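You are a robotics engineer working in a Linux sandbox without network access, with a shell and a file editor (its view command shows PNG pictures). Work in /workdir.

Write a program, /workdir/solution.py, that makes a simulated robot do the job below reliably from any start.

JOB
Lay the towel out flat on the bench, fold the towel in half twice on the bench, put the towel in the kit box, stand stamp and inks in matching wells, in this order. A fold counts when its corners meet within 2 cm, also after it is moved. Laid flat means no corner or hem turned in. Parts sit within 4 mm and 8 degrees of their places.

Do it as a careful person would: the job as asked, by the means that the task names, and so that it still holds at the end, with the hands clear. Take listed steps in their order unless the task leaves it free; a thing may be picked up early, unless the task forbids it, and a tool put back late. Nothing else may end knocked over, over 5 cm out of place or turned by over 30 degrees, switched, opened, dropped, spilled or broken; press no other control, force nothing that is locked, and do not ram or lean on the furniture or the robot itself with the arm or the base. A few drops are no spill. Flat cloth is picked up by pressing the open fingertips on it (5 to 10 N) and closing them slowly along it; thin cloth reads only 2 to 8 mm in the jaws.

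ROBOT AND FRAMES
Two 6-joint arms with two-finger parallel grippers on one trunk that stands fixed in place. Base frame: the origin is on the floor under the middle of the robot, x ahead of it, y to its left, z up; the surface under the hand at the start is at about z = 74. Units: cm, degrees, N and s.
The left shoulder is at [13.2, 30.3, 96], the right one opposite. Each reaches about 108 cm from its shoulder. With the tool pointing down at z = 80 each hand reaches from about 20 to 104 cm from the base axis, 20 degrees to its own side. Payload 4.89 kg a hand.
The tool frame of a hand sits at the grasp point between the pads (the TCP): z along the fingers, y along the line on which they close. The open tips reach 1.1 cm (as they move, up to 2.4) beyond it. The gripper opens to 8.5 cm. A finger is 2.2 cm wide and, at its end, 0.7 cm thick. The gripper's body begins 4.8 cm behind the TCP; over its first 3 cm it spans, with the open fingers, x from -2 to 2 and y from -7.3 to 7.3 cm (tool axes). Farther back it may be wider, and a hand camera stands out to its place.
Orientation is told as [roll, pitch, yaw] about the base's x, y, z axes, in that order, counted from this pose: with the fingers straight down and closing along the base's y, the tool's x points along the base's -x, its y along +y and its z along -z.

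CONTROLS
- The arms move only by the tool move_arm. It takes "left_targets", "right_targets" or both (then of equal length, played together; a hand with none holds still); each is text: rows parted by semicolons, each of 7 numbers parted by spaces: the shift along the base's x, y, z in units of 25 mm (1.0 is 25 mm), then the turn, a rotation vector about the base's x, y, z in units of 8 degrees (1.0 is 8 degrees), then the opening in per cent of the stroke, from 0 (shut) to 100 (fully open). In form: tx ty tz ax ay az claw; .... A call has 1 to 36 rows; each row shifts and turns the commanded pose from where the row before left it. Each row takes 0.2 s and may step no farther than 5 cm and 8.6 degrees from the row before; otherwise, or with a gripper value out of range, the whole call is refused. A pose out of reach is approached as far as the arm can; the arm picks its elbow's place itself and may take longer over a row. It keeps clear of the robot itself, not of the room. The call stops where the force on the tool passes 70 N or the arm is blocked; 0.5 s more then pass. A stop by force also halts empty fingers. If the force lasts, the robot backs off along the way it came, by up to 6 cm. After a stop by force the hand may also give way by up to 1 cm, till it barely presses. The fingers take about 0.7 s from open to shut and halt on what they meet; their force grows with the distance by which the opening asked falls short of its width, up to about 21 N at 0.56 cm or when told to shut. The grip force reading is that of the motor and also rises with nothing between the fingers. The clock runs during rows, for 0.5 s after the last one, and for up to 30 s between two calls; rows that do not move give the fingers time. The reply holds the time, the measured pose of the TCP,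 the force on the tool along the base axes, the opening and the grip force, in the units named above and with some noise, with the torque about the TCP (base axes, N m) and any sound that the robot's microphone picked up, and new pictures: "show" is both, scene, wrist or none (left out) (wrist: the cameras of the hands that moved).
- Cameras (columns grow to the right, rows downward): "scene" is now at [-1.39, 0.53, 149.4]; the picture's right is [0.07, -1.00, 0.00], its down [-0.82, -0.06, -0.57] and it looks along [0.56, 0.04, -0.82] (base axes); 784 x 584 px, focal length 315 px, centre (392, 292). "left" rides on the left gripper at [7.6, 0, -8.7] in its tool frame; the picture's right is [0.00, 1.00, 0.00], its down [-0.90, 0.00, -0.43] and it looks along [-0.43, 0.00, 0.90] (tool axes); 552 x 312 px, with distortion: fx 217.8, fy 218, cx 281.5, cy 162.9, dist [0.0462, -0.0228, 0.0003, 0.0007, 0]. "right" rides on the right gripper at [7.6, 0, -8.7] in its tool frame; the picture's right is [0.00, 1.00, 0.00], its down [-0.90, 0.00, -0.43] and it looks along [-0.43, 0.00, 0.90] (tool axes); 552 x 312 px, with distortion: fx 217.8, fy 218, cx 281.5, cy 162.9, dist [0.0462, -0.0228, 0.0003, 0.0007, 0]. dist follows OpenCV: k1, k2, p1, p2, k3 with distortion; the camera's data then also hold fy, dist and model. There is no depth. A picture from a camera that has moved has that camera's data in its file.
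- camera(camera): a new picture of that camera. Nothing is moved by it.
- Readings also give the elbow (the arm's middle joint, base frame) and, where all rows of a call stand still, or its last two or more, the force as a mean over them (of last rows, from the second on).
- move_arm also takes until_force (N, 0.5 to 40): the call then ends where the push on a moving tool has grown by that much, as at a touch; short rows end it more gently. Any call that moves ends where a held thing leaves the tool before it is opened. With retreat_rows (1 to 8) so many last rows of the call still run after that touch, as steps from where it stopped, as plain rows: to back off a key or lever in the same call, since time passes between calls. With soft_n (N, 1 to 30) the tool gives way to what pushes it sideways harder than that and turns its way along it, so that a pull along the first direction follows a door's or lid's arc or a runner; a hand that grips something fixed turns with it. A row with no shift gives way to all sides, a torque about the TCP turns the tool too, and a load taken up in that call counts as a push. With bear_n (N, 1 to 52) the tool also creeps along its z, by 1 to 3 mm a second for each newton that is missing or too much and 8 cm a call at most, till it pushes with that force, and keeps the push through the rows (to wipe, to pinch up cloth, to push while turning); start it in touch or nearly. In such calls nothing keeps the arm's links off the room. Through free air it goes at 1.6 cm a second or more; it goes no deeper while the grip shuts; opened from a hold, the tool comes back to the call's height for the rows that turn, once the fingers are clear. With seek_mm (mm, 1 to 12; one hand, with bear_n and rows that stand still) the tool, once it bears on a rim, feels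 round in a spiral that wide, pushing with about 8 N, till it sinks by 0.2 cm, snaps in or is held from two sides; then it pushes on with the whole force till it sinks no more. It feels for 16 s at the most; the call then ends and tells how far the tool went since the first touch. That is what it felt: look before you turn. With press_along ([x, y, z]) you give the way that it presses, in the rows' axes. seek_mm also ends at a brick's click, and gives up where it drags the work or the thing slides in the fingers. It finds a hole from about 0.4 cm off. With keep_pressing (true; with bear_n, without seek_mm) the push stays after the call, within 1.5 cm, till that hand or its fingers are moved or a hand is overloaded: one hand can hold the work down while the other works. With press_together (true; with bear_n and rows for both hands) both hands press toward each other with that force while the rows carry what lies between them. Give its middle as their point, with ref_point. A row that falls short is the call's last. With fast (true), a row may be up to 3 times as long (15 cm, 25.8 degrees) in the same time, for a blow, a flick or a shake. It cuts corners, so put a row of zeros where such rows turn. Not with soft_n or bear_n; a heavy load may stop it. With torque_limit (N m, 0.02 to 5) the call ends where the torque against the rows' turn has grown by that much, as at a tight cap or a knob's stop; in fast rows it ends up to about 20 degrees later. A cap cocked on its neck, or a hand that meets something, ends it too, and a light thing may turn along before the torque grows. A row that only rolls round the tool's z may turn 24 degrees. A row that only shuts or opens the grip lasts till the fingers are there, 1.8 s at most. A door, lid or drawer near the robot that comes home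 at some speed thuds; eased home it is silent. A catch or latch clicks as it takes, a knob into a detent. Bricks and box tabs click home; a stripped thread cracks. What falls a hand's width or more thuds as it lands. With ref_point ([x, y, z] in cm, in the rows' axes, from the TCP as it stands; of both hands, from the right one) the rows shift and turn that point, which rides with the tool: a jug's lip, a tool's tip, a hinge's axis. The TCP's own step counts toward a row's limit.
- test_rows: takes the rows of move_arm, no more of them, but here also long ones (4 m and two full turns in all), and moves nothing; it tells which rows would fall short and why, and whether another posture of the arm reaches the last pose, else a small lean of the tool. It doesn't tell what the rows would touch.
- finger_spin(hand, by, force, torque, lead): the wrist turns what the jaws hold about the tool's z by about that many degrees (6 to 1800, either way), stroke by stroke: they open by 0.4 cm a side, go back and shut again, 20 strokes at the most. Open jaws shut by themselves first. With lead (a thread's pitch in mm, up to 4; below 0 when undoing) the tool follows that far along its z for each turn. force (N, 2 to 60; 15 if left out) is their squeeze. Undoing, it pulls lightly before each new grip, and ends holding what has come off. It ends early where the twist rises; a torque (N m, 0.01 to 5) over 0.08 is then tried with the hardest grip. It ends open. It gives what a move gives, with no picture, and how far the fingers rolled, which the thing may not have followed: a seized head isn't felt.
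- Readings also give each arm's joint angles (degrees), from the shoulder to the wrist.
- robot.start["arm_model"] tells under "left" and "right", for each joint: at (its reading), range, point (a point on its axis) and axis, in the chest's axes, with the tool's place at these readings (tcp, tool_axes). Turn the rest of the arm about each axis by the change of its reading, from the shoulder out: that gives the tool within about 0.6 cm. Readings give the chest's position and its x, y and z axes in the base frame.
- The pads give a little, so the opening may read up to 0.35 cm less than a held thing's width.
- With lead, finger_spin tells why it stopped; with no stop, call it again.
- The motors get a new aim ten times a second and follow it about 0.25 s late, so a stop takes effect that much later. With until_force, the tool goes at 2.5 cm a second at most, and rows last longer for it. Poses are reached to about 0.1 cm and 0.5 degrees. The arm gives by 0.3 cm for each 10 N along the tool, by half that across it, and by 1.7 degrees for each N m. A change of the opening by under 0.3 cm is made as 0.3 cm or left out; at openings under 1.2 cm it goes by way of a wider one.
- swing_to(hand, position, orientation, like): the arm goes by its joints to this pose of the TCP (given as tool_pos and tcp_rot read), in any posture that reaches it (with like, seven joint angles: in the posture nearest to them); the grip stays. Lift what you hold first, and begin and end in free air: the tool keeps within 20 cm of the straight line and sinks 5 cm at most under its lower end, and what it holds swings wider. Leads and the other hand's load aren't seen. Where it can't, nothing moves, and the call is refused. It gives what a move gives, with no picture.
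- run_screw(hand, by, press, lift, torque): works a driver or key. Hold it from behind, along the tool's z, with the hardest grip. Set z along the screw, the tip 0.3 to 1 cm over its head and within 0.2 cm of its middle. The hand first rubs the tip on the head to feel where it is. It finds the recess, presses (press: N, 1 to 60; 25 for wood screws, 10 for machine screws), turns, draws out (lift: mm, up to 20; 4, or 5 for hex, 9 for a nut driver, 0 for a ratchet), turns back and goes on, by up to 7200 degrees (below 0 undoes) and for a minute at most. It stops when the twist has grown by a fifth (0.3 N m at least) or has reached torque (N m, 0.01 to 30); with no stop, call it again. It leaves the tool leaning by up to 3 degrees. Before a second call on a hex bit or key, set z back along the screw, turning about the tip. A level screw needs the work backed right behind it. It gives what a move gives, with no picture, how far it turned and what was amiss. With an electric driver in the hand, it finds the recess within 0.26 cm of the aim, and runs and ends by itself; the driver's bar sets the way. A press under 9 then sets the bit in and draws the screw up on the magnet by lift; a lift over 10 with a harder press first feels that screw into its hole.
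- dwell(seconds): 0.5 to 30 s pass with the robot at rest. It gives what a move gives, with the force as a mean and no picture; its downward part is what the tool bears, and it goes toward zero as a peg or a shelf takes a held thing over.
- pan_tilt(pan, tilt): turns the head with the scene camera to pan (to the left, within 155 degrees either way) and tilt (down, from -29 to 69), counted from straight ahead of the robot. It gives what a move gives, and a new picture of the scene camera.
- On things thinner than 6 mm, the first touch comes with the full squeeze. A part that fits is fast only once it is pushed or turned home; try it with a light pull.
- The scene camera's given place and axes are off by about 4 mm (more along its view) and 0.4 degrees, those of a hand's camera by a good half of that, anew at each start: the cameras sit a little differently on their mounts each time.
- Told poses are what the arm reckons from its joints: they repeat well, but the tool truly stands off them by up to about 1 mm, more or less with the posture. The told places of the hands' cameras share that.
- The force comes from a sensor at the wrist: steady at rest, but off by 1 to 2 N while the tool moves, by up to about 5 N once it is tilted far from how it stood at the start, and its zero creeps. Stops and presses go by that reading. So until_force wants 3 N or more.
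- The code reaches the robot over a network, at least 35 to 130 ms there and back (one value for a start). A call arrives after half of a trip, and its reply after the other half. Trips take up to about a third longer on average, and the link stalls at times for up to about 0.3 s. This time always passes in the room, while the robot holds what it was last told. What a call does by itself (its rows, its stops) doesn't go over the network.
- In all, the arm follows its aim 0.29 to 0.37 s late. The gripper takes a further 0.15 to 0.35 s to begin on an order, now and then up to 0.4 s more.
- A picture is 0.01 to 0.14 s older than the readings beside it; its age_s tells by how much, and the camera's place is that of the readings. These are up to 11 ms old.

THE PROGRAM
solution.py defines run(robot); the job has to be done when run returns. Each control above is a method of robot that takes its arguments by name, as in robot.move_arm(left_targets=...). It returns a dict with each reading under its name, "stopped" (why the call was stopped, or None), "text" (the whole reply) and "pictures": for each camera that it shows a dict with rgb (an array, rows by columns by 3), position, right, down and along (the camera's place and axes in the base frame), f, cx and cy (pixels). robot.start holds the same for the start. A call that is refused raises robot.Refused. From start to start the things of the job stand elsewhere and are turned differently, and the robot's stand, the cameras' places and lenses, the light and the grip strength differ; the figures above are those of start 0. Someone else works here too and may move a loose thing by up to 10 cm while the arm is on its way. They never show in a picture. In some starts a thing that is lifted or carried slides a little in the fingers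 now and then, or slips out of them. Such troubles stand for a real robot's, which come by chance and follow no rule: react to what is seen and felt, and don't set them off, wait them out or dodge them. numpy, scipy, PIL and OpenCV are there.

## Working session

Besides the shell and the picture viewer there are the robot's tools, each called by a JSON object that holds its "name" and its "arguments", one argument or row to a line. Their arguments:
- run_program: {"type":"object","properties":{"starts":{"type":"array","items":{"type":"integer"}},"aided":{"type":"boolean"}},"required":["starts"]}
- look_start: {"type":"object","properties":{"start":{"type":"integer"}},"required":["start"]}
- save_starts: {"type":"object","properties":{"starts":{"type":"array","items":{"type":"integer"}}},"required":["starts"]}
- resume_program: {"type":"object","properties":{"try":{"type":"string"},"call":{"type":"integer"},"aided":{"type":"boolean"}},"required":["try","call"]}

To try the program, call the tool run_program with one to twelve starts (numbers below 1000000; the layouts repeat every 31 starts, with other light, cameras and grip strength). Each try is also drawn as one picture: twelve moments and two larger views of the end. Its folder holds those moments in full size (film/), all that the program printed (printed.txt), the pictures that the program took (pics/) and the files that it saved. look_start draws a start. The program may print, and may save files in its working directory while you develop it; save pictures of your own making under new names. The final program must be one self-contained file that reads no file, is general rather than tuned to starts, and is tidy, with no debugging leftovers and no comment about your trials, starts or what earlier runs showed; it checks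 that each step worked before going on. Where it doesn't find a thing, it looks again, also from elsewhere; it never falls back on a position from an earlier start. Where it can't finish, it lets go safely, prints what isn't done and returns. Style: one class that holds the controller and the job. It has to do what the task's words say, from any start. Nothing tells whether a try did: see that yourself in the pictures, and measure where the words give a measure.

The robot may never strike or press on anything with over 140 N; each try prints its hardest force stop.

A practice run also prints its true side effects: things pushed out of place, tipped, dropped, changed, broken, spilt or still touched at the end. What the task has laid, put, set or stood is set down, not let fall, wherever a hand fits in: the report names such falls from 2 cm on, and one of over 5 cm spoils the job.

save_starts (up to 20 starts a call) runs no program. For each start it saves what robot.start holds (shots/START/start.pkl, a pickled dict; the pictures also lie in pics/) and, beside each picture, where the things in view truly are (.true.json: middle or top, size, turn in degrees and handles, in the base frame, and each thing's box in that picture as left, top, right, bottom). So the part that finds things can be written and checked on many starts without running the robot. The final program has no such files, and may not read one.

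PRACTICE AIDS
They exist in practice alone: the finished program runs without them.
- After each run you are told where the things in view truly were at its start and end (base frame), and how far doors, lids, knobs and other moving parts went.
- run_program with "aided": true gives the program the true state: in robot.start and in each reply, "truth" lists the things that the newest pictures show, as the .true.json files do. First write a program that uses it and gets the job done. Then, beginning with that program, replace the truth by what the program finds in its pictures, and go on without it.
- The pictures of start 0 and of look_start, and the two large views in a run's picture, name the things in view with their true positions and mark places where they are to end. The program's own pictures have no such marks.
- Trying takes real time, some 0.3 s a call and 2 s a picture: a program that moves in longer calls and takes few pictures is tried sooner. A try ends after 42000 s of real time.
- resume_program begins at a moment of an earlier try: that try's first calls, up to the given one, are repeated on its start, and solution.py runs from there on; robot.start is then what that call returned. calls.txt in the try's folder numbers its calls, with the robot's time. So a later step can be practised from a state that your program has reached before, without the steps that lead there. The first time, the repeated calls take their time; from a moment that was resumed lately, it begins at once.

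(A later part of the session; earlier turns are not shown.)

```bash
cd /workdir && cat dev/x.py dev/gaps.py dev/r.py dev/v.sh; python3 tmp/gh.py 049; python3 tmp/gh.py 046
```

```text
@guarded
def run(j):
    j.survey(); log('>> @site',j.site.centre,j.site.angle)
    for k in range(2):
        j.phase=''; shape=j.lay_flat(); v=[(44,20),(59,-24),(59,-14),(64,-9),(54,-19),(69,-24),(39,15),(49,25),(79,-14),(54,15),(49,-14),(64,-49)]; v=int(np.linalg.norm(v-j.box.centre,axis=1).argmin())+k
        j.slack=(1.2,3.0)[v%2]; globals().update(CLASP_WING=(7.0,8.3)[v//2%2],CREASE_BITES=((2.2,3.0),(3.2,4.0))[(v+1)//2%2]); log('>> FLAT',j.n,'%d,s%s,W%s,b%s'%(j.state['time'],j.slack,CLASP_WING,CREASE_BITES[0]))
        try:
            j.phase='f1'; j.fold_lengthwise(shape)
            j.phase='f2'; h=j.fold_crosswise(4.5)
            j.phase='bx'; j.box_towel(h,5); log('>> BOXED',j.n,round(j.state['time']))
        except RuntimeError as e:
            log('>> ERR',j.n,str(e)[:100]); j.phase=''; j.put_down()
        j.laid=[]; j.phase=''
        if j.state['time']>400: return
        try:
            shape=j.find_towel()
            if shape.area<.6*TOWEL_AREA: j.fetch(shape)
        except RuntimeError: j.put_down()
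class Late(Exception): pass
_ft=Dev.find_towel
def _limited(self,*a):
    if self.state['time']>(760 if self.phase else 520): raise Late()
    return _ft(self,*a)
Dev.find_towel=_limited
Dev.limit=800
Dev.smooth_out=lambda j,s,t:KitJob.smooth_out(j,s,t if j.state['time']<200 else 2.4)

def after(name,tag,look=False):
    f=getattr(Dev,name)
    def wrapper(self,*a,**k):
        hands=a[0] if isinstance(a[0] if a else 0,dict) else [getattr(a[0],'hand','left')] if a else HANDS
        if self.phase and name.startswith('release'):
            for h in hands: self.call('camera',camera=h)
            gaps(self,self.phase+'.hold'); log('>> w',*[(h[0],self.width(h),0) for h in hands])
        if name=='shove': log('>> SHOVE',self.n,a[0].hand[0],r1(a[0].poses[0]),r1(a[0].poses[-1]))
        r=f(self,*a,**k)
        if self.phase:
            if look:
                for h in hands: self.call('camera',camera=h)
            if name=='find_brink': log('>> BRINK',self.n,r1(a[0]+(self.bench.brink-a[0]@self.bench.left)*self.bench.left),round(self.heading(self.bench.back),1)); return r
            gaps(self,self.phase+'.'+tag)
            if name=='find_towel':
                b=self.box_round(r); b and log('>> BOX',self.n,b.sides,b.missing,round(b.stray,1),r1(self.placing(r,90)))
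            if name=='pinch': log('>> w',*[(h[0],self.width(h),float(g.bite),round(np.hypot(*g.pose[4:6]))) for h,g in a[0].items()])
            if name=='jut_out': K=np.array(self.truth['towel']['own_corners'])-[*r.point,74.1]; log('>> JUT',self.n,r1(r.point),round(self.heading(r.out)),r.lean,r.tilt,r.last_tilt,[r1([k[:2]@r.out,-k[:2]@self.leftward(r.out),k[2]]) for k in K if np.linalg.norm(k)<20])
            if name=='clasp_end': log('>> CLASP',self.n,self.width('left'))
            if name=='sight' and 'towel' in self.truth:
                K=np.array(self.truth['towel']['own_corners'])[:,:2]-r; log('>> SIGHT',self.n,r1(r-a[0].point),[r1([k@a[0].aside,k@a[0].ahead]) for k in K if np.linalg.norm(k)<5])
        return r
    setattr(Dev,name,wrapper)
Dev.phase=''
after('release','rel',True); after('find_towel','see'); after('pinch','pin',True)
after('iron_at','br',True); after('sight','top'); after('shove','shv',True); after('find_brink',''); after('jut_out','jut'); after('clasp_end','cl',True)

@resumed
def run(j):
    j.limit=5000
    try:
        if j.key.endswith(BOXKEYS): h=180
        else: j.phase='f2'; h=j.fold_crosswise(4.5)
        j.phase='bx'
        if BOX: j.box_towel(h,5); log('>> BOXED',j.n,round(j.state['time']))
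        else: j.inspect(PAD_LONG,PAD_SHORT,9)
    except RuntimeError as e: log('>> ERR',j.n,str(e)[:100])
    print(j.n,round(time.time()-j.t0))
BOXKEYS=(':201',); BOX=True; HANG=False; TAUT=0
def _carry(j,paths,**k):
    KitJob.carry(j,paths,**k); j.picture('scene')
Dev.carry=_carry
def _draw_in(self,entry,tolerance):
    if not HANG: return KitJob.draw_in(self,entry,tolerance)
    hand,start=entry.hand,self.pose(entry.hand); drop=PAD_LONG-entry.bite; wall=self.box.bay-BOX_HALF*entry.inward
    up=[self.at(wall-3*entry.inward,BENCH_Z+drop+3,start[3])]
    down=[self.at(wall+4*entry.inward,BENCH_Z+drop,entry.last[3]),self.shifted(entry.last,-3*entry.inward,BENCH_Z+6),entry.last]
    self.make_way(hand,up+down); self.carry({hand:up},step=1.5,ease=3); self.carry({hand:down},step=1.5,ease=3)
    self.release({hand:entry.inward},draw=1.4); self.towel_near=self.box.bay; self.inspect(PAD_LONG,PAD_SHORT,9)
Dev.draw_in=_draw_in
def _tp(self,clasp,goal):
    P=KitJob.turning_path(self,clasp,goal); P[3][2]+=TAUT; P[4][2]+=TAUT/2; return P
Dev.turning_path=_tp
#!/bin/bash
cd /workdir; echo "$1" > dev/v.py; dev/build.sh dev/harness.py dev/gaps.py dev/saved.py dev/r.py dev/v.py; date +%T
0: FLAT t401,s1.2,W7.0,b2.2 f1.rel@218:1.3,0.7 f1.br@225:0.7,0.6 f2.see@229:0.7,0.6 edge95.3 f2.see@240:0.6,0.6 edge95.3 JUT99[[-0.4,5.8,-3.7],[0.4,6.7,-3.0]] f2.cl@253:0.7,1.6 w1.08 f2.hold@257:0.7,1.9/4.8 f2.rel@262:0.7,6.0/6.0 bx.see@266:0.7,6.0/6.0 bx.see@275:0.7,5.8/5.8 bx.pin@281:0.6,5.8/5.8 bx.see@296:0.4,1.0/3.5 BOXED 296 620
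1: FLAT t466,s3.0,W7.0,b3.2 f1.rel@227:0.4,1.5 f1.br@234:0.4,2.1 f2.see@239:0.4,2.1 edge50.3 JUT90[[-0.3,5.9,-1.3],[1.7,6.5,-1.6]] f2.cl@252:0.5,2.6 w0.27 f2.hold@256:0.5,2.8/3.7 f2.rel@261:0.5,2.8/3.5 bx.see@265:0.5,2.8/3.5 bx.see@274:0.5,2.8/3.4 bx.pin@279:0.5,2.8/3.5 bx.see@292:0.5,2.9/2.9 BOXED 292 649
3: FLAT t239,s1.2,W8.3,b3.2 ERR 103 the towel's corners are out of reach FLAT t292,s3.0,W8.3,b2.2 f1.rel@160:1.4,1.3 f1.br@167:1.2,1.3 f2.see@172:1.2,1.3 edge60.3 JUT89[[1.8,7.2,-0.4],[1.2,8.2,-2.4]] f2.cl@185:1.1,1.2 w0.28 f2.hold@189:1.1,0.6/5.7 f2.rel@194:1.1,0.9/5.1 bx.see@198:1.1,0.9/5.1 bx.see@207:1.1,1.0/4.9 bx.pin@213:1.0,0.9/4.7 bx.see@227:11.6,14.3/14.4 ERR 227 the towel's corners don't meet
4: FLAT t435,s3.0,W8.3,b2.2 f1.rel@197:1.9,1.6 f1.br@204:1.6,1.7 f2.see@209:1.6,1.7 edge65.1 JUT93[[1.0,8.0,-1.6],[1.6,7.1,-2.4]] f2.cl@222:1.5,1.6 w0.28 f2.hold@226:1.6,1.5/6.3 f2.rel@231:1.6,1.6/6.1 bx.see@235:1.6,1.6/6.1 bx.see@243:1.6,1.4/5.9 bx.pin@248:1.5,1.4/5.9 bx.see@263:1.8,1.0/4.7 BOXED 263 630
7: FLAT t314,s1.2,W7.0,b2.2 f1.rel@154:2.9,4.7 f1.br@161:2.2,4.8 f2.see@168:2.2,4.8 edge55.3 JUT84[[1.7,8.1,-5.0],[0.7,4.2,-7.5]] f2.cl@181:2.1,2.4 w0.2 f2.hold@185:2.2,19.9/22.1 f2.rel@190:2.2,20.0/22.2 bx.see@196:2.2,20.0/22.2 ERR 196 the towel's corners don't meet
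9: FLAT t292,s3.0,W7.0,b3.2 f1.rel@143:33.7,32.0 f1.rel@167:1.5,2.4 f1.br@174:1.3,1.3 f2.see@179:1.3,1.3 edge50.6 JUT91[[1.6,7.1,0.2],[0.4,7.0,-2.8]] f2.cl@192:1.3,2.6 w0.39 f2.hold@196:1.3,6.1/6.1 f2.rel@201:1.3,2.4/8.7 bx.see@205:1.3,2.4/8.7 bx.see@216:1.2,2.0/8.6 ERR 216 the towel's corners don't meet
12: FLAT t324,s1.2,W8.3,b3.2 f1.rel@187:0.3,1.9 f1.br@194:0.4,1.1 f2.see@199:0.4,1.1 edge90.3 f2.see@209:0.4,1.1 edge90.2 JUT91[[1.7,8.2,-1.2],[0.2,8.1,-3.1]] f2.cl@222:0.4,2.1 w0.27 f2.hold@226:0.4,10.5/11.1 f2.rel@231:0.4,10.6/10.8 bx.see@235:0.4,10.6/10.8 bx.see@243:0.4,10.1/10.2 bx.pin@249:0.3,10.1/10.2 bx.see@264:0.9,9.0/9.0 BOXED 264 520
16: FLAT t176,s3.0,W8.3,b2.2 f1.rel@106:33.3,33.0 f1.rel@130:1.1,1.3 f1.br@137:1.0,1.0 f2.see@141:1.0,1.0 edge100.3 f2.see@152:1.0,1.1 edge100.4 JUT101[[-0.1,8.4,-4.0],[-0.5,7.8,-3.8]] f2.cl@165:1.3,1.1 w1.09 f2.hold@169:25.6,1.2/25.6 f2.rel@174:25.6,1.2/25.6 bx.see@180:25.6,1.2/25.6 ERR 180 the towel's corners don't meet
17:
22: FLAT t369,s3.0,W7.0,b3.2 f1.rel@207:2.0,1.8 f1.br@214:2.1,2.5 f2.see@218:2.1,2.5 edge90.4 f2.see@229:2.2,2.5 edge90.4 JUT97[[0.9,5.3,-2.7],[-0.5,6.2,-2.7]] f2.cl@242:1.4,2.4 w0.36 f2.hold@246:4.9,2.4/5.3 f2.rel@251:3.7,2.4/4.8 bx.see@257:3.7,2.4/4.8 bx.see@265:3.3,2.3/4.9 bx.pin@270:3.3,2.3/4.8 bx.see@285:1.5,0.4/3.1 ERR 285 the towel hangs over the wall of the box
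26: FLAT t183,s1.2,W8.3,b3.2 f1.rel@113:0.4,2.0 f1.br@120:0.8,2.3 f2.see@127:0.8,2.3 edge60.2 JUT69[[0.8,6.9,0.2],[2.7,7.9,-0.6]] f2.cl@140:0.8,2.5 w0.22 f2.hold@144:0.8,16.1/22.5 f2.rel@149:0.8,16.6/22.5 bx.see@155:0.8,16.6/22.5 bx.see@164:0.9,16.7/22.5 bx.pin@170:0.8,16.3/22.1 bx.see@184:4.9,22.5/22.5 ERR 184 the towel's corners don't meet
29: FLAT t168,s3.0,W8.3,b2.2 f1.rel@110:0.4,1.6 f1.br@115:0.4,1.6 f2.see@117:0.4,1.6 edge25.4 f2.see@127:0.5,1.7 edge25.4 JUT91[[0.8,8.8,-2.5],[0.5,8.5,-2.5]] f2.cl@140:0.6,1.7 w0.36 f2.hold@144:4.8,1.7/5.2 f2.rel@149:4.0,1.7/4.9 ERR 150 a hand did not get to its place
0: FLAT t192 f1.rel@115:2.2,3.0 f1.br@120:2.2,1.8 f2.see@124:2.2,1.8 edge95.3 f2.see@135:2.3,2.0 edge95.3 JUT98[[1.8,4.0,-1.2],[0.7,5.6,-1.6]] f2.cl@148:2.9,2.0 w0.29 f2.hold@152:2.9,1.9/3.5 f2.rel@157:2.9,1.4/2.9 bx.see@163:2.9,1.4/2.9 bx.see@172:2.8,1.5/2.8 bx.pin@178:2.8,1.5/2.8 bx.see@193:2.6,2.3/3.3 BOXED 193 410
1: FLAT t161 f1.rel@87:33.9,32.5 ERR 97 the towel slipped from a hand FLAT t304 f1.rel@166:32.4,33.5 f1.rel@190:1.9,0.2 f1.br@195:0.8,0.2 f2.see@197:0.8,0.2 edge50.3 JUT89[[1.8,5.7,-1.6],[2.1,5.0,-0.2]] f2.cl@210:1.0,0.2 w0.27 f2.hold@215:3.3,0.2/3.4 f2.rel@220:0.6,0.3/1.1 bx.see@226:0.6,0.3/1.1 bx.see@235:0.6,0.2/1.1 bx.pin@240:1.3,0.2/1.7 bx.see@252:3.3,0.2/3.5 BOXED 252 499
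3: FLAT t395 f1.rel@205:1.9,1.7 f2.see@207:1.9,1.7 edge60.3 JUT91[[0.5,5.6,-1.0],[1.0,4.9,-2.5]] f2.cl@220:1.8,1.7 w0.28 f2.hold@225:1.8,1.9/4.2 f2.rel@230:1.9,1.2/2.1 bx.see@236:1.9,1.2/2.1 bx.see@245:1.8,1.3/2.1 bx.pin@251:1.8,0.5/2.2 bx.see@264:1.3,1.0/3.2 BOXED 264 571
4:
7:
9: FLAT t242 ERR 137 the towel slipped from a hand
12: FLAT t271 f1.rel@142:32.1,33.3 f1.rel@166:0.9,0.5 f2.see@168:0.9,0.5 edge90.3 f2.see@178:0.8,0.6 edge90.3 JUT93[[1.0,5.3,-2.1],[1.5,5.4,-1.9]] f2.cl@191:0.9,2.6 w0.32 f2.hold@195:0.8,3.0/5.2 f2.rel@200:0.8,1.0/1.5 bx.see@206:0.8,1.0/1.5 bx.see@214:0.8,1.0/1.4 bx.pin@220:0.8,1.0/1.4 bx.see@235:0.6,0.5/0.8 BOXED 235 467
16: FLAT t184 f1.rel@107:33.2,32.7 f1.rel@131:1.4,2.7 f1.br@136:1.4,1.8 f2.see@140:1.4,1.8 edge100.3 f2.see@153:1.2,1.8 edge100.3 JUT104[[0.9,4.6,-3.7],[-0.4,5.0,-3.8]] f2.cl@166:1.6,1.8 w0.32 f2.hold@170:3.4,1.8/7.2 f2.rel@175:1.4,0.9/2.6 bx.see@181:1.4,0.9/2.6 bx.see@190:1.3,1.1/2.7 bx.pin@195:1.4,1.0/2.6 bx.see@208:2.4,0.7/2.6 BOXED 208 416
17: FLAT t411 ERR 217 a hand did not get to its place
22: FLAT t447 f1.rel@239:2.7,1.7 f2.see@241:2.7,1.7 edge90.4 f2.see@252:2.7,1.8 edge90.4 JUT101[[1.2,4.4,-1.4],[-0.2,4.9,-3.4]] f2.cl@265:2.7,2.7 w0.28 f2.hold@269:2.6,2.5/4.2 f2.rel@274:2.0,1.9/3.1 bx.see@280:2.0,1.9/3.1 bx.see@288:1.2,1.8/2.0 bx.pin@293:1.2,1.8/1.9 bx.see@307:1.0,2.2/2.6 BOXED 307 642
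26:
29: FLAT t255 f1.rel@139:34.0,32.3 f1.rel@163:1.4,2.1 f2.see@165:1.4,2.1 edge25.4 JUT89[[1.8,5.7,-0.8],[1.1,6.1,-1.3]] f2.cl@178:2.5,2.2 w0.4 f2.hold@183:2.4,2.0/3.9 f2.rel@188:1.9,2.3/3.4 bx.see@194:1.9,2.3/3.4 bx.see@203:1.8,2.2/3.3 bx.pin@208:1.7,2.1/3.3 bx.see@220:2.6,2.7/3.1 BOXED 220 433
```

```bash
cd /workdir && ls dev tmp | head -200 | tr '\n' ' '; echo; ls runs | sed 's/_.*//' | uniq -c | tr '\n' ' '; echo; ls runs/049_start0 | grep -v -E '^(v|c|ctx)[0-9]+' | head -20; ls *.md dev/*.md tmp/*.md dev/*.txt 2>/dev/null
```

```text
dev: base.py bot.py build.sh bx.py byc.py byc2.py core.py cr.py crop.py cz.py e1.py e2.py e3.py e4.py e5.py ed.py f1.py f2.py f3.py f4.py g1.py gaps.py gs.py harness.py last.sh lint.py ly.py m1.py m2.py m3.py maps.py mk.py mont.py nudge.py off.py own.py pin.py pl.sh pp.py r.py rel.py rep.py rl.sh rz.py rz2.py save.py saved.py sc.py seq.py sh.py sil.py slip.py sp.py sp2.py st.py sum.sh t1.py t2.py t3.py t4.py t5.py t6.py t7.py t8.py v.py v.sh vis.py vs.py w1.py w2.py w3.py w4.py w5.py w6.py w7.py w8.py w9.py x.py x1.py x2.py x3.py zm.py  tmp: a.png bh.py c.py ch2.py ch3.py chain.py d.py done e.py e1.py e2.py e3.py e4.py e46.py e46b.py e49.py f.py f1t.py f2.py fake.py feas.py fh.py fk3.py fl.py g.py gh.py gl.py i.py ir.py k.py l l.png m0.png m1.png m2.png m3.png m4.png o1 o1.txt o2 o2.txt p.py pc.py ps.py pw.py q.py r.png s.py sh13.pkl sh15.pkl src_016 src_029 src_031 src_035 src_038 src_039 src_040 src_043 src_044 src_045 src_049 sw.py three.py tr.txt two.py two2.py why.py x.py z.py z2.py z3.py 
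      1 003       4 004       1 005       1 006       6 007       8 008       6 009      10 010       4 011       1 012       6 013       1 014       9 015       8 016       8 017       1 018       1 019       1 020       1 021       1 022       1 023       1 024       1 025       1 026       1 027       1 028       1 029       8 030       8 031       1 032       1 033      12 034       6 035       1 036       1 037      12 038      12 039      12 040      12 041      12 042      12 043      12 044      12 045      12 046       1 047       1 048      12 049 
calls.txt
film
film.png
log.txt
pics
printed.txt
solution.py
states.pkl
```

```bash
cd /workdir && for r in $(ls runs | sed 's/_.*//' | uniq); do d=$(ls -d runs/${r}_* | head -1); echo -n "$r: "; cat runs/${r}_*/log.txt 2>/dev/null | grep -o '^>> [A-Za-z@.0-9]*' | sort | uniq -c | sort -rn | head -14 | awk '{printf "%s ",$3}'; echo; done
```

```text
003: 
004: 
005: 
006: 
007: 
008: 
009: 
010: 
011: 
012: 
013: SEEN pinch spread put trail site draw FLAT 
014: wiped waited start resumed SEEN 
015: SEEN pinch spread ironed open put trail far site folded flat draw 
016: pinch SEEN iron spread trail FLAT @site put slide 
017: pinch SEEN GAP iron spread trail @site FLAT plan find slide put 
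018: GAP SEEN w resumed 
019: GAP w resumed SEEN 
020: GAP SEEN w resumed 
021: GAP SEEN w resumed 
022: GAP w SEEN resumed 
023: GAP w SEEN resumed iron find X 
024: SEEN GAP w resumed find 
025: GAP SEEN w resumed X 
026: SEEN GAP w resumed 
027: GAP SEEN w resumed 
028: GAP SEEN w resumed 
029: GAP SEEN w resumed 
030: SEEN pinch iron spread GAP put w trail @site FLAT BOX find ERR slide 
031: SEEN pinch GAP spread put slide draw iron w BOX trail FLAT ERR @site 
032: X SEEN resumed 
033: X SEEN resumed 
034: SEEN pinch spread GAP iron w trail BOX put slide @site FLAT ERR BOXED 
035: EXP pinch SEEN spread trail @site put 
036: K SEEN poses resumed pinch 
037: sweep SEEN CORN pinch spread slide scan trail put resumed 
038: SEEN CORN brush GAP pinch scan spread BOX w put trail FLAT ERR @site 
039: SEEN pinch CORN span SCOOP spread trail @site GAP w FLAT put slide draw 
040: SEEN GAP pinch CORN SCOOP span spread w BOX trail put @site FLAT ERR 
041: GAP SEEN pinch spread span BOX w CORN SCOOP trail last FLAT @site put 
042: SEEN pinch REL spread span CORN SCOOP trail @site FLAT put draw ERR 
043: SEEN pinch GAP SCOOP CORN span spread w BOX trail @site put FLAT ERR 
044: SEEN pinch GAP CORN span spread SCOOP w trail BOX put @site FLAT ERR 
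045: SEEN GAP pinch span spread CORN SIGHT w SCOOP trail BOX put FLAT @site 
046: GAP SEEN pinch CORN span spread w SIGHT BOX SHOVE trail SCOOP @site BRINK 
047: GAP SEEN BOX w SHOVE resumed pinch SIGHT JUT CLASP BRINK BOXED 
048: GAP SEEN BOX w SHOVE resumed pinch SIGHT JUT CLASP BRINK BOXED 
049: GAP SEEN pinch CORN span SIGHT w spread BOX SCOOP SHOVE put trail BRINK 
```

```bash
cd /workdir && for r in $(ls runs | sed 's/_.*//' | uniq); do d=$(ls -d runs/${r}_* | head -1); [ -f $d/solution.py ] && { grep -o -E 'def [a-zA-Z_0-9]+' $d/solution.py | sort -u > tmp/defs_new; echo "$r: $(comm -13 tmp/defs_all tmp/defs_new 2>/dev/null | sed 's/def //' | tr '\n' ' ' | cut -c1-260)"; cat tmp/defs_new tmp/defs_all 2>/dev/null | sort -u > tmp/defs_tmp; mv tmp/defs_tmp tmp/defs_all; }; done; rm -f tmp/defs_*; grep -il -E 'middle|ridge|hump' dev/[efgtwxm][0-9].py
```

```text
003: 
004: corners pinch 
005: 
006: arc print two unit 
007: 
008: at body box_in calibrate call choose_site clearance crowding disc find_kit fingers_of fingertip_pixels gap grid grid_around guarded heading in_plane ink_strength inside_edges keep largest leaned leftward make_way map_bench mark_obstacles measure_arm move note 
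009: balanced beside clasp close_slowly depth_in_box edge_slopes find_box find_pot find_stamp find_well free_yaw lower_into pick_part room seat square_fit stamp_in top_felt view_from views_over 
010: finger_room insert let_go_of_part pick_pot pick_stamp set_down 
011: squeeze 
012: 
013: _draw _sil abreast angles arms best_pair box_round carry close_up cloth_layers crossing draw_out evened evened_corners find_towel headroom holding lay_flat laying_pose lies_flat look_at map_room misses_at on_site plan_grip plan_pair put_down release same_tip s
014: K resumed 
015: corners_of eased fold_lengthwise iron runs_with_weave stances weave_of 
016: doubt in_reach lift merit misfit slide stance stroke touch_down 
017: apart backed_off cheapest fold_paths gaps grips_on kept_apart plan_crosswise plan_grips turning 
018: hang lay mid_pinch 
019: end_fold 
020: 
021: iron_along to_box 
022: 
023: 
024: G drag_in fold2 rect shove 
025: comfortable 
026: edge_pinch 
027: 
028: 
029: 
030: after box_towel cost crosswise_plans draw_in edge_grip fold_crosswise inspect mirrored parked placing plan_entry plan_shove ready_placing roll_over route take_edge workable 
031: _iron paths risen shake_off shortening tauten 
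032: 
033: trial 
034: _limited depth_in_bay fetch 
035: K_ photo rep 
036: ridge snap 
037: elbow_room flaws_of hover lies_open overhead plan_sweep press pressings release_corners scan smooth_out sweep well_placed 
038: brush raised 
039: allowed edges_of held_side lay_out overhang play scoop scoop_at scoop_path was_laid 
040: 
041: _so drags fold_hem 
042: KK cycle open_out rel row_grips 
043: changed follow 
044: _carry footing way_round 
045: boxing_hold end_hold iron_at ironing_stands leanings lower_into_bay pair_poses release_end side_by_side sight take_end turn_over 
046: berth clasp_end clasp_place find_brink fling grazing ground jut_out likely_pairs manageable placed plan_clasp plan_tow pose_of take_crease tilted towed trouble tug turning_path under_end within 
047: _draw_in _tp 
048: 
049: 
dev/w9.py
```

```bash
cd /workdir && grep -n "def mid_pinch" -B3 -A75 runs/018_*/solution.py | cut -c1-220; cat runs/018_*/log.txt | cut -c1-200 | head -50; cat dev/w9.py | cut -c1-220
```

```text
1531-    A=np.array([[*j.site.ahead,0],[*j.site.left,0],[0,0,1]]); low=K[:,2].argmin()
1532-    log('>> GAP',tag,j.n,'03/12',d(0,3),d(1,2),*(['01/23',d(0,1),d(2,3),'02/13',d(0,2),d(1,3),str(r1((K-[*K[low,:2],74.1])@A.T)).replace(' ','')] if d(0,1)<25 else [r1(A@(K[0]-K[3])),r1(A@(K[1]-K[2]))]),'top',round(
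1533-SAVED=b'eNrsvQ1wW9l154m2ZZtxNA7Go/JyvIoXm1J5GVePAzuKh+nI7tfdVAsSQfIBePBwsh0b6hZttqNWI2q2Q3t7s6iU7NAuToLN0CmuS5tBOaosk+pKobLaDLdXsZ7bsk3bchuVVWW5qV4XJqPKcjJdWU62J8Wa0s7sPffc8+59D+89fBAAv879l9sSSEkE8H445/zPufdVjn3lz/9
1534:def mid_pinch(j,hand,middle,out,opening,way=0,force=8):
1535-    pose=j.stance(hand,middle,out,opening)
1536-    j.touch_down({hand:pose},{hand:opening}); j.stroke({hand:way*out},{hand:0.0},force,3,9,3); j.lift([hand],1.5,step=1.0)
1537-    log('>> w',j.width(hand)); return pose
1538-def hang(j,hand,pose,z=28):
1539-    j.carry({hand:[j.shifted(pose,z=74+z)]},step=2,ease=4,show='both'); gaps(j,'hang')
1540-def lay(j,hand,pose,tail,out,floor=74,L=21.5,drag=3):
1541-    last=j.laying_pose(hand,tail+L*out,floor+1.6,pose[3],out)
1542-    j.carry({hand:[j.at(tail-drag*out,floor+L+4,pose[3])]},step=1.5,ease=5)
1543-    j.carry({hand:[j.at(tail+2*out,floor+L-1,pose[3]),(j.at(tail+5*out,floor+L,pose[3])+last)/2,last]},step=1.5,ease=3,show='scene'); gaps(j,'down')
1544-    j.release({hand:out})
1545-@resumed
1546-def run(j):
1547-    j.towel_near=np.array(j.truth['towel']['centre'][:2]) if 'towel' in j.truth else j.towel_near
1548-    shape=j.find_towel(); gaps(j,'start'); c=j.box_round(shape).corners; m=c.mean(0); out=j.unit(c[0]+c[1]-c[2]-c[3])
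1549-    pose=mid_pinch(j,'left',m,out,5.0); hang(j,'left',pose)
1550-    lay(j,'left',pose,m-8*out+3*j.site.ahead,out); shape=j.find_towel(); gaps(j,'fold2'); j.look_at(shape.centre,26)
>> resumed 017_start12:125
1 t267 r1 find_towel/look_at/travel  l[67.4,4.0,114.4,-90.1,0.4,-0.1] F[-1.1,-0.9,0.3] w8.53 
2 t267 r2 find_towel/look_at left 
>> SEEN 2 area 51 true 0.51 [17.  48.4 17.1 47.5] [0.3 0.3 0.7 0.2] 0.5 Z [0.2 0.4 0.  0. ] [46.9  0.9 47.   1. ]
>> GAP start 2 03/12 1.0 1.0 [0.7, 0.7, 0.2] [0.0, 0.9, 0.4] top 0.9
3 t271 r5 travel/make_way/park  r[48.0,-37.9,99.9,-0.1,-0.1,0.3] F[0.3,0.4,0.4] w8.53 
4 t275 r8 touch_down/travel  l[67.6,-4.6,76.8,-2.4,-0.2,-0.1] F[-0.1,-1.4,-0.3] w5.05 
5 t278 r12 touch_down  l[67.7,-4.5,73.9,-2.4,0.2,0.1] F[-0.6,-0.6,1.4] w5.05 stopped in row 10 (left hand): the force on the tool changed by as much as was asked; the 
6 t288 r58 stroke  l[67.8,-4.5,74.3,-2.5,0.5,-0.1] F[0.7,-1.2,8.9] w0.84 
7 t290 r67 lift  l[67.7,-4.4,75.3,-2.4,0.1,-0.3] F[-0.9,-1.8,0.1] w0.32 
>> w 0.32
8 t294 r84 carry  l[67.6,-4.4,102.0,-2.4,-0.1,0.1] F[-0.3,-0.9,-0.5] w0.32 
>> GAP hang 8 03/12 1.3 2.0 01/23 3.5 1.4 02/13 2.7 2.8 [[-2.3,0.8,5.8],[1.2,0.7,6.2],[0.0,0.0,4.7],[-1.3,0.4,5.0]] top 29.6
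9 t298 r94 carry  l[70.2,-15.5,99.6,-2.4,-0.1,0.1] F[-0.5,-0.3,-0.7] w0.32 
10 t304 r118 carry  l[71.3,9.0,75.6,-2.7,-1.3,-35.0] F[-0.4,-0.7,-0.9] w0.32 
>> GAP down 10 03/12 2.0 1.2 01/23 4.5 2.4 02/13 4.2 2.8 [[0.0,0.0,0.0],[3.8,-2.4,0.7],[3.0,-3.0,0.0],[1.1,-1.6,0.4]] top 4.8
11 t305 r122 release/set_jaws  l[71.3,9.0,75.6,-2.7,-1.3,-35.0] F[-0.2,-0.5,-0.8] w1.65 
12 t308 r126 release  l[71.4,12.5,85.0,-2.5,-0.2,0.0] F[0.1,-0.7,-0.5] w1.65 
   TOWEL  [[61.8,-10.0,74.1],[65.6,-12.4,74.8],[64.8,-13.1,74.1],[62.9,-11.6,74.5]] 0.26 77.6
13 t311 r128 find_towel/look_at/travel  l[67.7,3.6,114.4,-90.2,-0.0,-0.3] F[-0.1,0.0,-0.5] w8.48 
14 t311 r128 find_towel/look_at left 
>> SEEN 14 area 26 true 0.26 [17.5 24.5 18.3 22.5] [0.3 0.7 2.5 0.2] 1.6 Z [0.  0.7 0.  0.4] [4.5 1.1 2.4 1.9]
>> GAP fold2 14 03/12 2.0 1.3 01/23 4.5 2.5 02/13 4.3 2.8 [[0.0,0.0,0.0],[3.8,-2.4,0.7],[3.0,-3.1,0.0],[1.1,-1.6,0.4]] top 3.6
15 t314 r130 look_at/travel  l[70.8,-4.5,88.5,-90.1,-0.0,-0.2] F[-0.4,-1.6,-0.4] w8.48 
16 t314 r131 look_at left 
def mid_pinch(j,hand,middle,out,opening,way=0,force=8):
    pose=j.stance(hand,middle,out,opening)
    j.touch_down({hand:pose},{hand:opening}); j.stroke({hand:way*out},{hand:0.0},force,3,9,3); j.lift([hand],1.5,step=1.0)
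    log('>> w',j.width(hand)); return pose
def hang(j,hand,pose,z=28):
    j.carry({hand:[j.shifted(pose,z=74+z)]},step=2,ease=4,show='both'); gaps(j,'hang')
def lay(j,hand,pose,tail,out,floor=74,L=21.5,drag=3):
    last=j.laying_pose(hand,tail+L*out,floor+1.6,pose[3],out)
    j.carry({hand:[j.at(tail-drag*out,floor+L+4,pose[3])]},step=1.5,ease=5)
    j.carry({hand:[j.at(tail+2*out,floor+L-1,pose[3]),(j.at(tail+5*out,floor+L,pose[3])+last)/2,last]},step=1.5,ease=3,show='scene'); gaps(j,'down')
    j.release({hand:out})
def end_fold(j,shape,bite=2.6,hand='left',end='left',inset=1.6,aside=0.5):
    C=j.corners_of(shape); a,b=[(1-aside)*C['near'][e].point+aside*C['far'][e].point for e in(end,OTHER[end])]; out=j.unit(a-b); L=j.gap(a,b)
    pose=mid_pinch(j,hand,a-(bite-.8)/2*out,out,bite+.8,way=1)
    last=j.laying_pose(hand,b+inset*out,75.8,pose[3],-out)
    j.carry({hand:[j.at((a+b)/2,74+L/2-bite+1.2,pose[3])]},step=2,ease=3,show='both')
    j.carry({hand:[j.at(b+(5+bite)*out,74+6.2,pose[3],last[4:6]*.7),last]},step=1.5,ease=3,show='both')
    j.release({hand:-out})
def iron_along(j,hand,point,out,depth=7.5,force=4):
    pose=j.stance(hand,point-depth/2*out,out,depth)
    j.touch_down({hand:j.shifted(pose,-depth/2*out)},{hand:0.0}); j.stroke({hand:out},{hand:depth-.7},force,0,8,7); j.lift([hand],9)
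def to_box(j,shape,hand,end,bite):
    C=j.corners_of(shape); a,b=[(C['near'][e].point+C['far'][e].point)/2 for e in(end,OTHER[end])]; out=j.unit(a-b); L=j.gap(a,b)
    pose=mid_pinch(j,hand,a-(bite-.8)/2*out,out,bite+.8,way=1)
    j.carry({hand:[j.at(b+6*out,74+L-3,pose[3]),j.at(b+6*out,74+L+7,pose[3])]},step=2,ease=4,show='both'); gaps(j,'hang')
    o=-j.box.along; yaw=pose[3]+j.wrap(j.heading(o)-j.heading(out)); tail=j.box.bay-L/2*o
    j.make_way(hand,[j.pose(hand),j.at(tail,74+L+7,yaw),j.at(tail+L*o,76,yaw)])
    j.carry({hand:[j.at(tail,74+L+7,yaw)]},step=2,ease=6); gaps(j,'over')
    last=j.laying_pose(hand,tail+(L-bite)*o,76.3,yaw,o)
    j.carry({hand:[j.at(tail,74.5+L,yaw),j.at(tail+4*o,74.5+L-4,yaw),j.at(tail+(L-bite-4)*o,74.5+6,yaw,last[4:6]/2),last]},step=1.5,ease=3,show='both')
    j.release({hand:o}); return tail+L*o,o
def G(j,tag): j.call('camera',camera='scene'); gaps(j,tag)
def shove(j,hand,m,out,path,force=5):
    pose=j.stance(hand,m,out,8.0); j.touch_down({hand:pose},{hand:8.0}); p=j.pose(hand)
    j.move({hand:[j.at(q,p[2],p[3]+a) for q,a in path]},step=1.5,bear_n=force); j.lift([hand],9)
def rect(j,shape):
    c=j.box_round(shape).corners; s=[c[(i+1)%4]-c[i] for i in range(4)]; i=int(np.argmax([np.linalg.norm(v) for v in s]))
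    return c.mean(0),j.unit(s[i]-s[i-2]),np.linalg.norm(s[i]-s[i-2])/2,np.linalg.norm(s[i-1]-s[i-3])/2
def drag_in(j,hand,a,out,goal,bite,z=7.0):
    pose=mid_pinch(j,hand,a-(bite-.8)/2*out,out,bite+.8,way=1); G(j,'pinched')
    p=j.pose(hand); e=goal-(bite-1)*out
    j.carry({hand:[j.at(p[:2]+2*out,74+z,p[3]),j.at(e-2*out,74+z,p[3]),j.at(e,76,p[3])]},step=1.2,ease=3,show='both'); gaps(j,'down')
    j.set_jaws([hand],j.width(hand)+1); j.lift([hand],10)
def fold2(j):
    shape=j.find_towel(); C=j.corners_of(shape); end_fold(j,shape,bite=4.4,hand='right',inset=4.2)
    iron_along(j,'right',C['near']['right'].point+4.5*j.site.ahead,-j.site.left); shape=j.find_towel(); gaps(j,'ironed'); return shape
def edge_pinch(j,hand,a,out,bite,t,force=8,most=16):
    op=bite+.8; base=j.stance(hand,a-(bite-.8)/2*out,out,op)
    ws=np.pad(np.linspace(op,0,11),(3,3),'edge'); roll=np.minimum(np.degrees(t/(ws+.7)),most)
    P=np.array([base+[*((w-op)/2+.01*(-1)**i)*out,0,0,*(-r*out)] for i,(w,r) in enumerate(zip(ws,roll))])
    j.touch_down({hand:P[0]},{hand:op}); rows=j.rows_along(hand,P); rows[:,6]=100*ws[1:]/STROKE; j.opening[hand]=0.0
    j.send({hand:rows},bear_n=force); j.lift([hand],1.5,step=1.0); log('>> w',j.width(hand)); return base
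def end_fold(j,shape,bite,hand,inset,end='left',aside=0.5,up=1.4):
    C=j.corners_of(shape); a,b=[(1-aside)*C['near'][e].point+aside*C['far'][e].point for e in(end,OTHER[end])]; out=j.unit(a-b); L=j.gap(a,b)
    pose=edge_pinch(j,hand,a,out,bite,0.35)
    last=j.laying_pose(hand,b+inset*out,75.8,pose[3],-out)
    j.carry({hand:[j.at((a+b)/2,74+L/2-bite+up,pose[3])]},step=2,ease=3,show='both')
    j.carry({hand:[j.at(b+(3+bite)*out,74+6.5,pose[3],last[4:6]/2),last]},step=1.5,ease=3,show='both')
    j.release({hand:-out})
```

```bash
cd /workdir && for r in 019 020 021 022 023 036; do echo == $r; awk '/^@resumed/{p=1} p' runs/${r}_*/solution.py | tail -32 | cut -c1-170; grep '^>>' runs/${r}_*/log.txt | cut -c1-110 | head -14; done 2>&1 | head -230
```

```text
== 019
@resumed
def run(j):
    shape=j.find_towel(); end_fold(j,shape); shape=j.find_towel(); gaps(j,'fold2')
>> resumed 017_start12:125
>> SEEN 4 area 51 true 0.51 [17.  48.2 17.  47.7] [0.3 0.4 0.4 0.3] 0.3 Z [0.2 0.4 0.  0. ] [46.9  0.9 47.   1
>> w 0.27
>> GAP pinched 8 03/12 2.7 1.0 [1.9, 0.7, 1.8] [0.1, 0.9, 0.4] top 3.4
>> GAP apex 9 03/12 18.5 1.0 [5.8, 4.7, 16.9] [0.1, 0.9, 0.4] top 22.5
== 020
@resumed
def run(j):
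    shape=j.find_towel(); end_fold(j,shape,bite=4.4,hand='right',inset=3.0); shape=j.find_towel(); gaps(j,'fold2')
>> resumed 017_start12:125
>> SEEN 4 area 51 true 0.51 [17.  48.2 17.2 47.7] [0.3 0.4 0.4 0.5] 0.4 Z [0.2 0.4 0.  0. ] [46.9  0.9 47.   1
>> w 0.81
>> GAP pinched 9 03/12 0.6 0.9 [0.5, 0.3, 0.1] [0.0, 0.8, 0.4] top 3.7
>> GAP apex 10 03/12 1.3 0.9 [-0.6, 0.3, 1.1] [0.0, 0.8, 0.4] top 23.3
>> GAP down 11 03/12 0.9 0.9 01/23 3.6 3.5 02/13 4.3 2.8 [[1.1,1.8,3.7],[0.0,0.8,0.4],[0.0,0.0,0.0],[0.6,1.9,2
>> SEEN 15 area 26 true 0.26 [17.  25.8 17.1 24. ] [0.5 0.4 1.6 0.4] 1.1 Z [0.  0.2 0.  1.2] [3.2 0.8 0.2 2.3]
>> GAP fold2 15 03/12 2.6 0.8 01/23 3.2 1.2 02/13 2.4 1.3 [[0.0,0.0,0.0],[-1.0,3.0,0.2],[-1.0,2.2,0.0],[-0.8,2
== 021
@resumed
def run(j):
    shape=j.find_towel(); C=j.corners_of(shape); end_fold(j,shape,bite=4.4,hand='right',inset=4.0); j.call('camera',camera='scene'); gaps(j,'fold2')
    iron_along(j,'right',C['near']['right'].point+2.5*j.site.ahead,-j.site.left); shape=j.find_towel(); gaps(j,'ironed')
    to_box(j,shape,'right','left',3.5); j.towel_near=j.box.bay; j.find_towel(); gaps(j,'boxed')
>> resumed 017_start12:125
>> SEEN 4 area 51 true 0.51 [17.  48.  17.1 47.7] [0.3 0.4 0.3 0.3] 0.4 Z [0.2 0.4 0.  0. ] [46.9  0.9 47.   1
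>> w 0.59
>> GAP pinched 9 03/12 0.8 1.0 [0.7, 0.3, 0.0] [0.0, 0.9, 0.4] top 3.7
>> GAP apex 10 03/12 1.4 1.0 [-1.0, -0.0, 1.0] [0.0, 0.9, 0.4] top 23.4
>> GAP down 11 03/12 2.2 0.9 01/23 3.0 5.3 02/13 3.7 4.5 [[1.2,2.0,2.9],[0.0,0.8,0.4],[0.0,0.0,0.0],[1.0,4.2,3
>> GAP fold2 14 03/12 2.5 0.9 01/23 2.5 2.9 02/13 2.3 2.2 [[1.5,-0.7,1.6],[0.0,0.8,0.3],[0.0,0.0,0.0],[0.9,1.6
>> SEEN 22 area 25 true 0.26 [17.2 23.6 17.3 23.2] [0.2 0.  0.7 0.2] 0.4 Z [0.4 0.2 0.  1.2] [2.5 0.8 1.2 0.7]
>> GAP ironed 22 03/12 1.0 0.8 01/23 2.5 1.7 02/13 1.8 2.2 [[1.0,-1.4,0.4],[-0.1,0.8,0.2],[0.0,0.0,0.0],[0.4,-
>> w 0.32
>> GAP pinched 27 03/12 1.3 0.7 01/23 2.4 1.5 02/13 1.8 1.8 [[1.1,-1.4,0.4],[-0.1,0.7,0.2],[0.0,0.0,0.0],[0.5,
>> GAP hang 28 03/12 3.3 1.0 01/23 2.8 5.4 02/13 2.9 4.9 [[0.0,0.0,7.1],[-2.1,1.4,8.4],[-1.8,2.1,7.8],[1.2,-2.
>> GAP over 29 03/12 2.9 0.9 01/23 3.0 5.0 02/13 3.1 4.6 [[0.0,0.0,6.9],[-0.8,-2.6,8.2],[-1.6,-2.5,7.8],[1.4,1
>> GAP down 30 03/12 2.0 1.4 01/23 3.4 4.8 02/13 4.7 3.7 [[2.8,3.8,0.6],[1.1,0.8,0.7],[0.0,0.0,0.5],[1.4,4.3,2
== 022
@resumed
def run(j):
    shape=j.find_towel(); C=j.corners_of(shape); end_fold(j,shape,bite=4.4,hand='right',inset=5.2); j.call('camera',camera='scene'); gaps(j,'fold2')
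    iron_along(j,'right',C['near']['right'].point+2.5*j.site.ahead,-j.site.left); shape=j.find_towel(); gaps(j,'ironed')
    to_box(j,shape,'right','right',5.2); j.towel_near=j.box.bay; j.find_towel(); gaps(j,'boxed')
>> resumed 017_start12:125
>> SEEN 4 area 51 true 0.51 [17.  48.3 17.1 47.8] [0.4 0.4 0.5 0.4] 0.5 Z [0.2 0.4 0.  0. ] [46.9  0.9 47.   1
>> w 0.76
>> GAP pinched 9 03/12 0.7 1.0 [0.7, 0.2, 0.0] [0.0, 0.9, 0.4] top 3.5
>> GAP apex 10 03/12 2.9 1.0 [-2.5, -0.1, 1.5] [0.0, 0.9, 0.4] top 23.3
>> GAP down 11 03/12 1.3 0.9 01/23 2.8 3.5 02/13 3.3 2.8 [[1.7,1.1,2.6],[0.0,0.8,0.4],[0.0,0.0,0.0],[1.8,2.2,2
>> GAP fold2 14 03/12 2.6 0.9 01/23 3.1 3.4 02/13 3.2 2.7 [[2.3,-0.3,2.2],[0.0,0.8,0.4],[0.0,0.0,0.0],[1.6,2.2
>> SEEN 22 area 25 true 0.25 [17.2 23.4 17.1 23. ] [0.3 0.1 0.7 0.3] 0.6 Z [0.8 0.2 0.  1.2] [2.8 0.8 1.  1.4]
>> GAP ironed 22 03/12 1.4 0.8 01/23 2.8 1.6 02/13 2.4 2.0 [[1.8,-1.3,0.8],[0.0,0.8,0.2],[0.0,0.0,0.0],[0.5,-0
>> w 0.92
>> GAP pinched 26 03/12 2.2 1.6 01/23 2.5 4.3 02/13 3.3 2.9 [[0.7,0.1,4.3],[-0.3,1.1,2.2],[0.0,0.0,1.1],[-0.7,
>> GAP hang 27 03/12 1.6 1.7 01/23 3.1 3.9 02/13 3.5 2.8 [[-0.5,0.1,32.1],[-1.5,0.5,29.2],[0.0,0.0,28.6],[-2.1
== 023
@resumed
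def run(j):
    shape=j.find_towel(); C=j.corners_of(shape); end_fold(j,shape,bite=4.4,hand='right',inset=4.2); j.call('camera',camera='scene'); gaps(j,'fold2')
    c=C['near']['right']; c.missing=3; j.iron({'right':c}); shape=j.find_towel(); gaps(j,'ironed'); log('>> X',j.box_round(shape).sides)
    e,o=to_box(j,shape,'right','right',5.2); j.call('camera',camera='scene'); gaps(j,'boxed')
    K=np.array(j.truth['towel']['own_corners']).mean(0); s=np.sign((K[:2]-e)@j.box.across)
    j.headroom=lambda *a:9; iron_along(j,'right',e+s*6*j.box.across,o)
    j.towel_near=j.box.bay; j.find_towel(); gaps(j,'ironed')
>> resumed 017_start12:125
>> SEEN 4 area 51 true 0.51 [17.  48.  17.1 47.7] [0.4 0.4 0.3 0.4] 0.4 Z [0.2 0.4 0.  0. ] [46.9  0.9 47.   1
>> w 0.81
>> GAP pinched 9 03/12 0.7 1.0 [0.6, 0.3, 0.0] [0.0, 0.9, 0.4] top 3.5
>> GAP apex 10 03/12 3.6 1.0 [-3.0, -0.7, 1.8] [0.0, 0.9, 0.4] top 21.7
>> GAP down 11 03/12 2.0 0.9 01/23 4.6 3.5 02/13 5.4 2.6 [[1.1,3.6,3.9],[0.0,0.8,0.4],[0.0,0.0,0.0],[0.4,2.7,2
>> GAP fold2 14 03/12 2.9 0.8 01/23 2.2 2.0 02/13 1.6 1.3 [[1.0,-1.2,0.3],[0.0,0.8,0.2],[0.0,0.0,0.0],[0.4,1.5
>> iron done 18
>> SEEN 22 area 26 true 0.27 [17.3 24.  18.5 23.5] [0.1 0.1 1.4 1.2] 1.1 Z [0.2 0.2 0.  0.7] [2.2 0.8 1.2 2.3]
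>> GAP ironed 22 03/12 2.4 0.8 01/23 2.2 1.4 02/13 1.5 1.5 [[0.5,-1.4,0.2],[0.1,0.8,0.2],[0.0,0.0,0.0],[-1.2,0
>> X [17.3 24.  18.5 23.5]
>> w 0.41
>> GAP pinched 26 03/12 3.2 3.7 01/23 2.1 3.9 02/13 5.3 2.8 [[2.7,0.4,4.5],[2.3,1.3,2.6],[0.0,0.0,0.0],[-0.3,1
>> GAP hang 27 03/12 3.4 25.5 01/23 1.7 26.9 02/13 26.8 3.0 [[-5.5,-2.4,33.4],[-5.7,-1.4,32.1],[0.0,0.0,7.3],[
== 036
@resumed
def run(j):
    j.towel_near=j.site.centre
    shape=j.find_towel(); c=j.corners_of(shape); way=j.unit(c['far']['left'].ahead+c['far']['right'].ahead)
    j.call('pan_tilt',pan=j.heading(shape.centre),tilt=40.)
    pts={h:(c['far'][h].point+c['near'][h].point)/2-3*c['far'][h].aside for h in HANDS}
    ridge(j,pts,way); snap(j,'pinched')
    lay(j,{h:p-1*way for h,p in pts.items()},way,15.0)
    j.release({h:way for h in HANDS}); j.towel_near=shape.centre-8*way
    shape=j.find_towel(); snap(j,'f1',['left']); c=j.corners_of(shape); way=j.unit(c['far']['left'].aside+c['near']['left'].aside)
    mid=j.box_round(shape).corners.mean(axis=0); h='left'
    ridge(j,{h:mid},way,force=10); snap(j,'pinched',[h])
    lay(j,{h:mid+12*way+5*j.site.ahead},way,21.5)
    j.release({h:way}); j.towel_near=mid
    shape=j.find_towel(36); snap(j,'f2',[h]); c=j.corners_of(shape); way=j.unit(c['far']['left'].aside+c['near']['left'].aside)
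    g=j.edge_grip(h,(c['far']['left'].point+c['near']['left'].point)/2,way,3.2,4*LAYER)
    j.pinch({h:g},g.thickness); snap(j,'pinched',[h])
    j.carry({h:[j.at(j.pose(h)[:2]-12*way,BENCH_Z+28,j.pose(h)[3])]},step=2.0,ease=5)
    inward=-j.box.along; yaw=j.pose(h)[3]+j.wrap(j.heading(inward)-j.heading(way))
    lay(j,{h:j.box.bay+10*inward},inward,21.5,{h:yaw},TRAY_Z)
    j.release({h:inward},draw=1.4); j.towel_near=j.box.bay
    j.find_towel(36); snap(j,'box',[h])
>> resumed 034_start16:78
>> SEEN 2 area 98 true 0.97 [33.5 46.7 34.3 46.9] [0.4 0.  0.1 0.7] 0.6 Z [0.  1.3 0.4 0.1] [46.3 34.  46.1 34
>> poses {'left': array([ 89.3,  22.3,  74. , -90.6,  -0. ,   0. ]), 'right': array([ 90.5, -18.5,  74. ,  89.
>> K pinched 11 [[-12.9,23.4,0.0],[-11.9,-24.0,1.2],[14.6,-24.7,0.2],[13.4,22.3,0.1]] top 4.8 [0.29, 0.26]
>> K hang 15 [[-23.4,24.2,4.6],[-21.7,-22.4,2.7],[-17.5,-24.7,4.1],[-19.1,22.1,3.7]] top 19.6 [0.29, 0.26]
>> K laid 19 [[-14.2,23.5,0.0],[-13.7,-23.5,0.7],[-9.1,-25.2,0.0],[-10.3,21.8,0.0]] top 3.6 [0.29, 0.29]
>> SEEN 25 area 49 true 0.49 [16.5 49.3 17.2 46.9] [0.4 1.  2.1 0.9] 1.8 Z [0.  0.5 0.  0. ] [47.   4.9 46.9  
>> K f1 27 [[-14.1,23.5,0.0],[-13.8,-23.5,0.5],[-9.2,-25.2,0.0],[-10.3,21.7,0.0]] top 2.4 [8.51]
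>> poses {'left': array([83. ,  2. , 74. ,  1.9,  0. ,  0. ])}
>> K pinched 33 [[-14.9,19.6,0.0],[-13.7,-21.1,0.5],[-8.9,-23.2,0.0],[-10.1,19.3,0.0]] top 6.2 [0.29]
>> K hang 36 [[-4.5,-14.3,1.3],[-1.9,-18.6,2.9],[2.2,-14.1,0.0],[0.4,-14.0,1.7]] top 26.9 [0.29]
>> K laid 39 [[-7.9,-9.2,0.0],[-6.6,-9.8,0.8],[-0.9,-12.4,0.3],[-2.4,-7.8,1.6]] top 4.2 [0.26]
>> SEEN 48 area 28 true 0.27 [16.9 29.5 20.  22.4] [1.6 1.  5.5 0.1] 3.5 Z [0.  0.7 0.3 1.5] [1.6 6.3 4.8 5.7]
>> K f2 50 [[-7.9,-9.2,0.0],[-6.5,-9.9,0.7],[-0.8,-12.5,0.3],[-2.3,-7.9,1.5]] top 4.2 [8.51]
```

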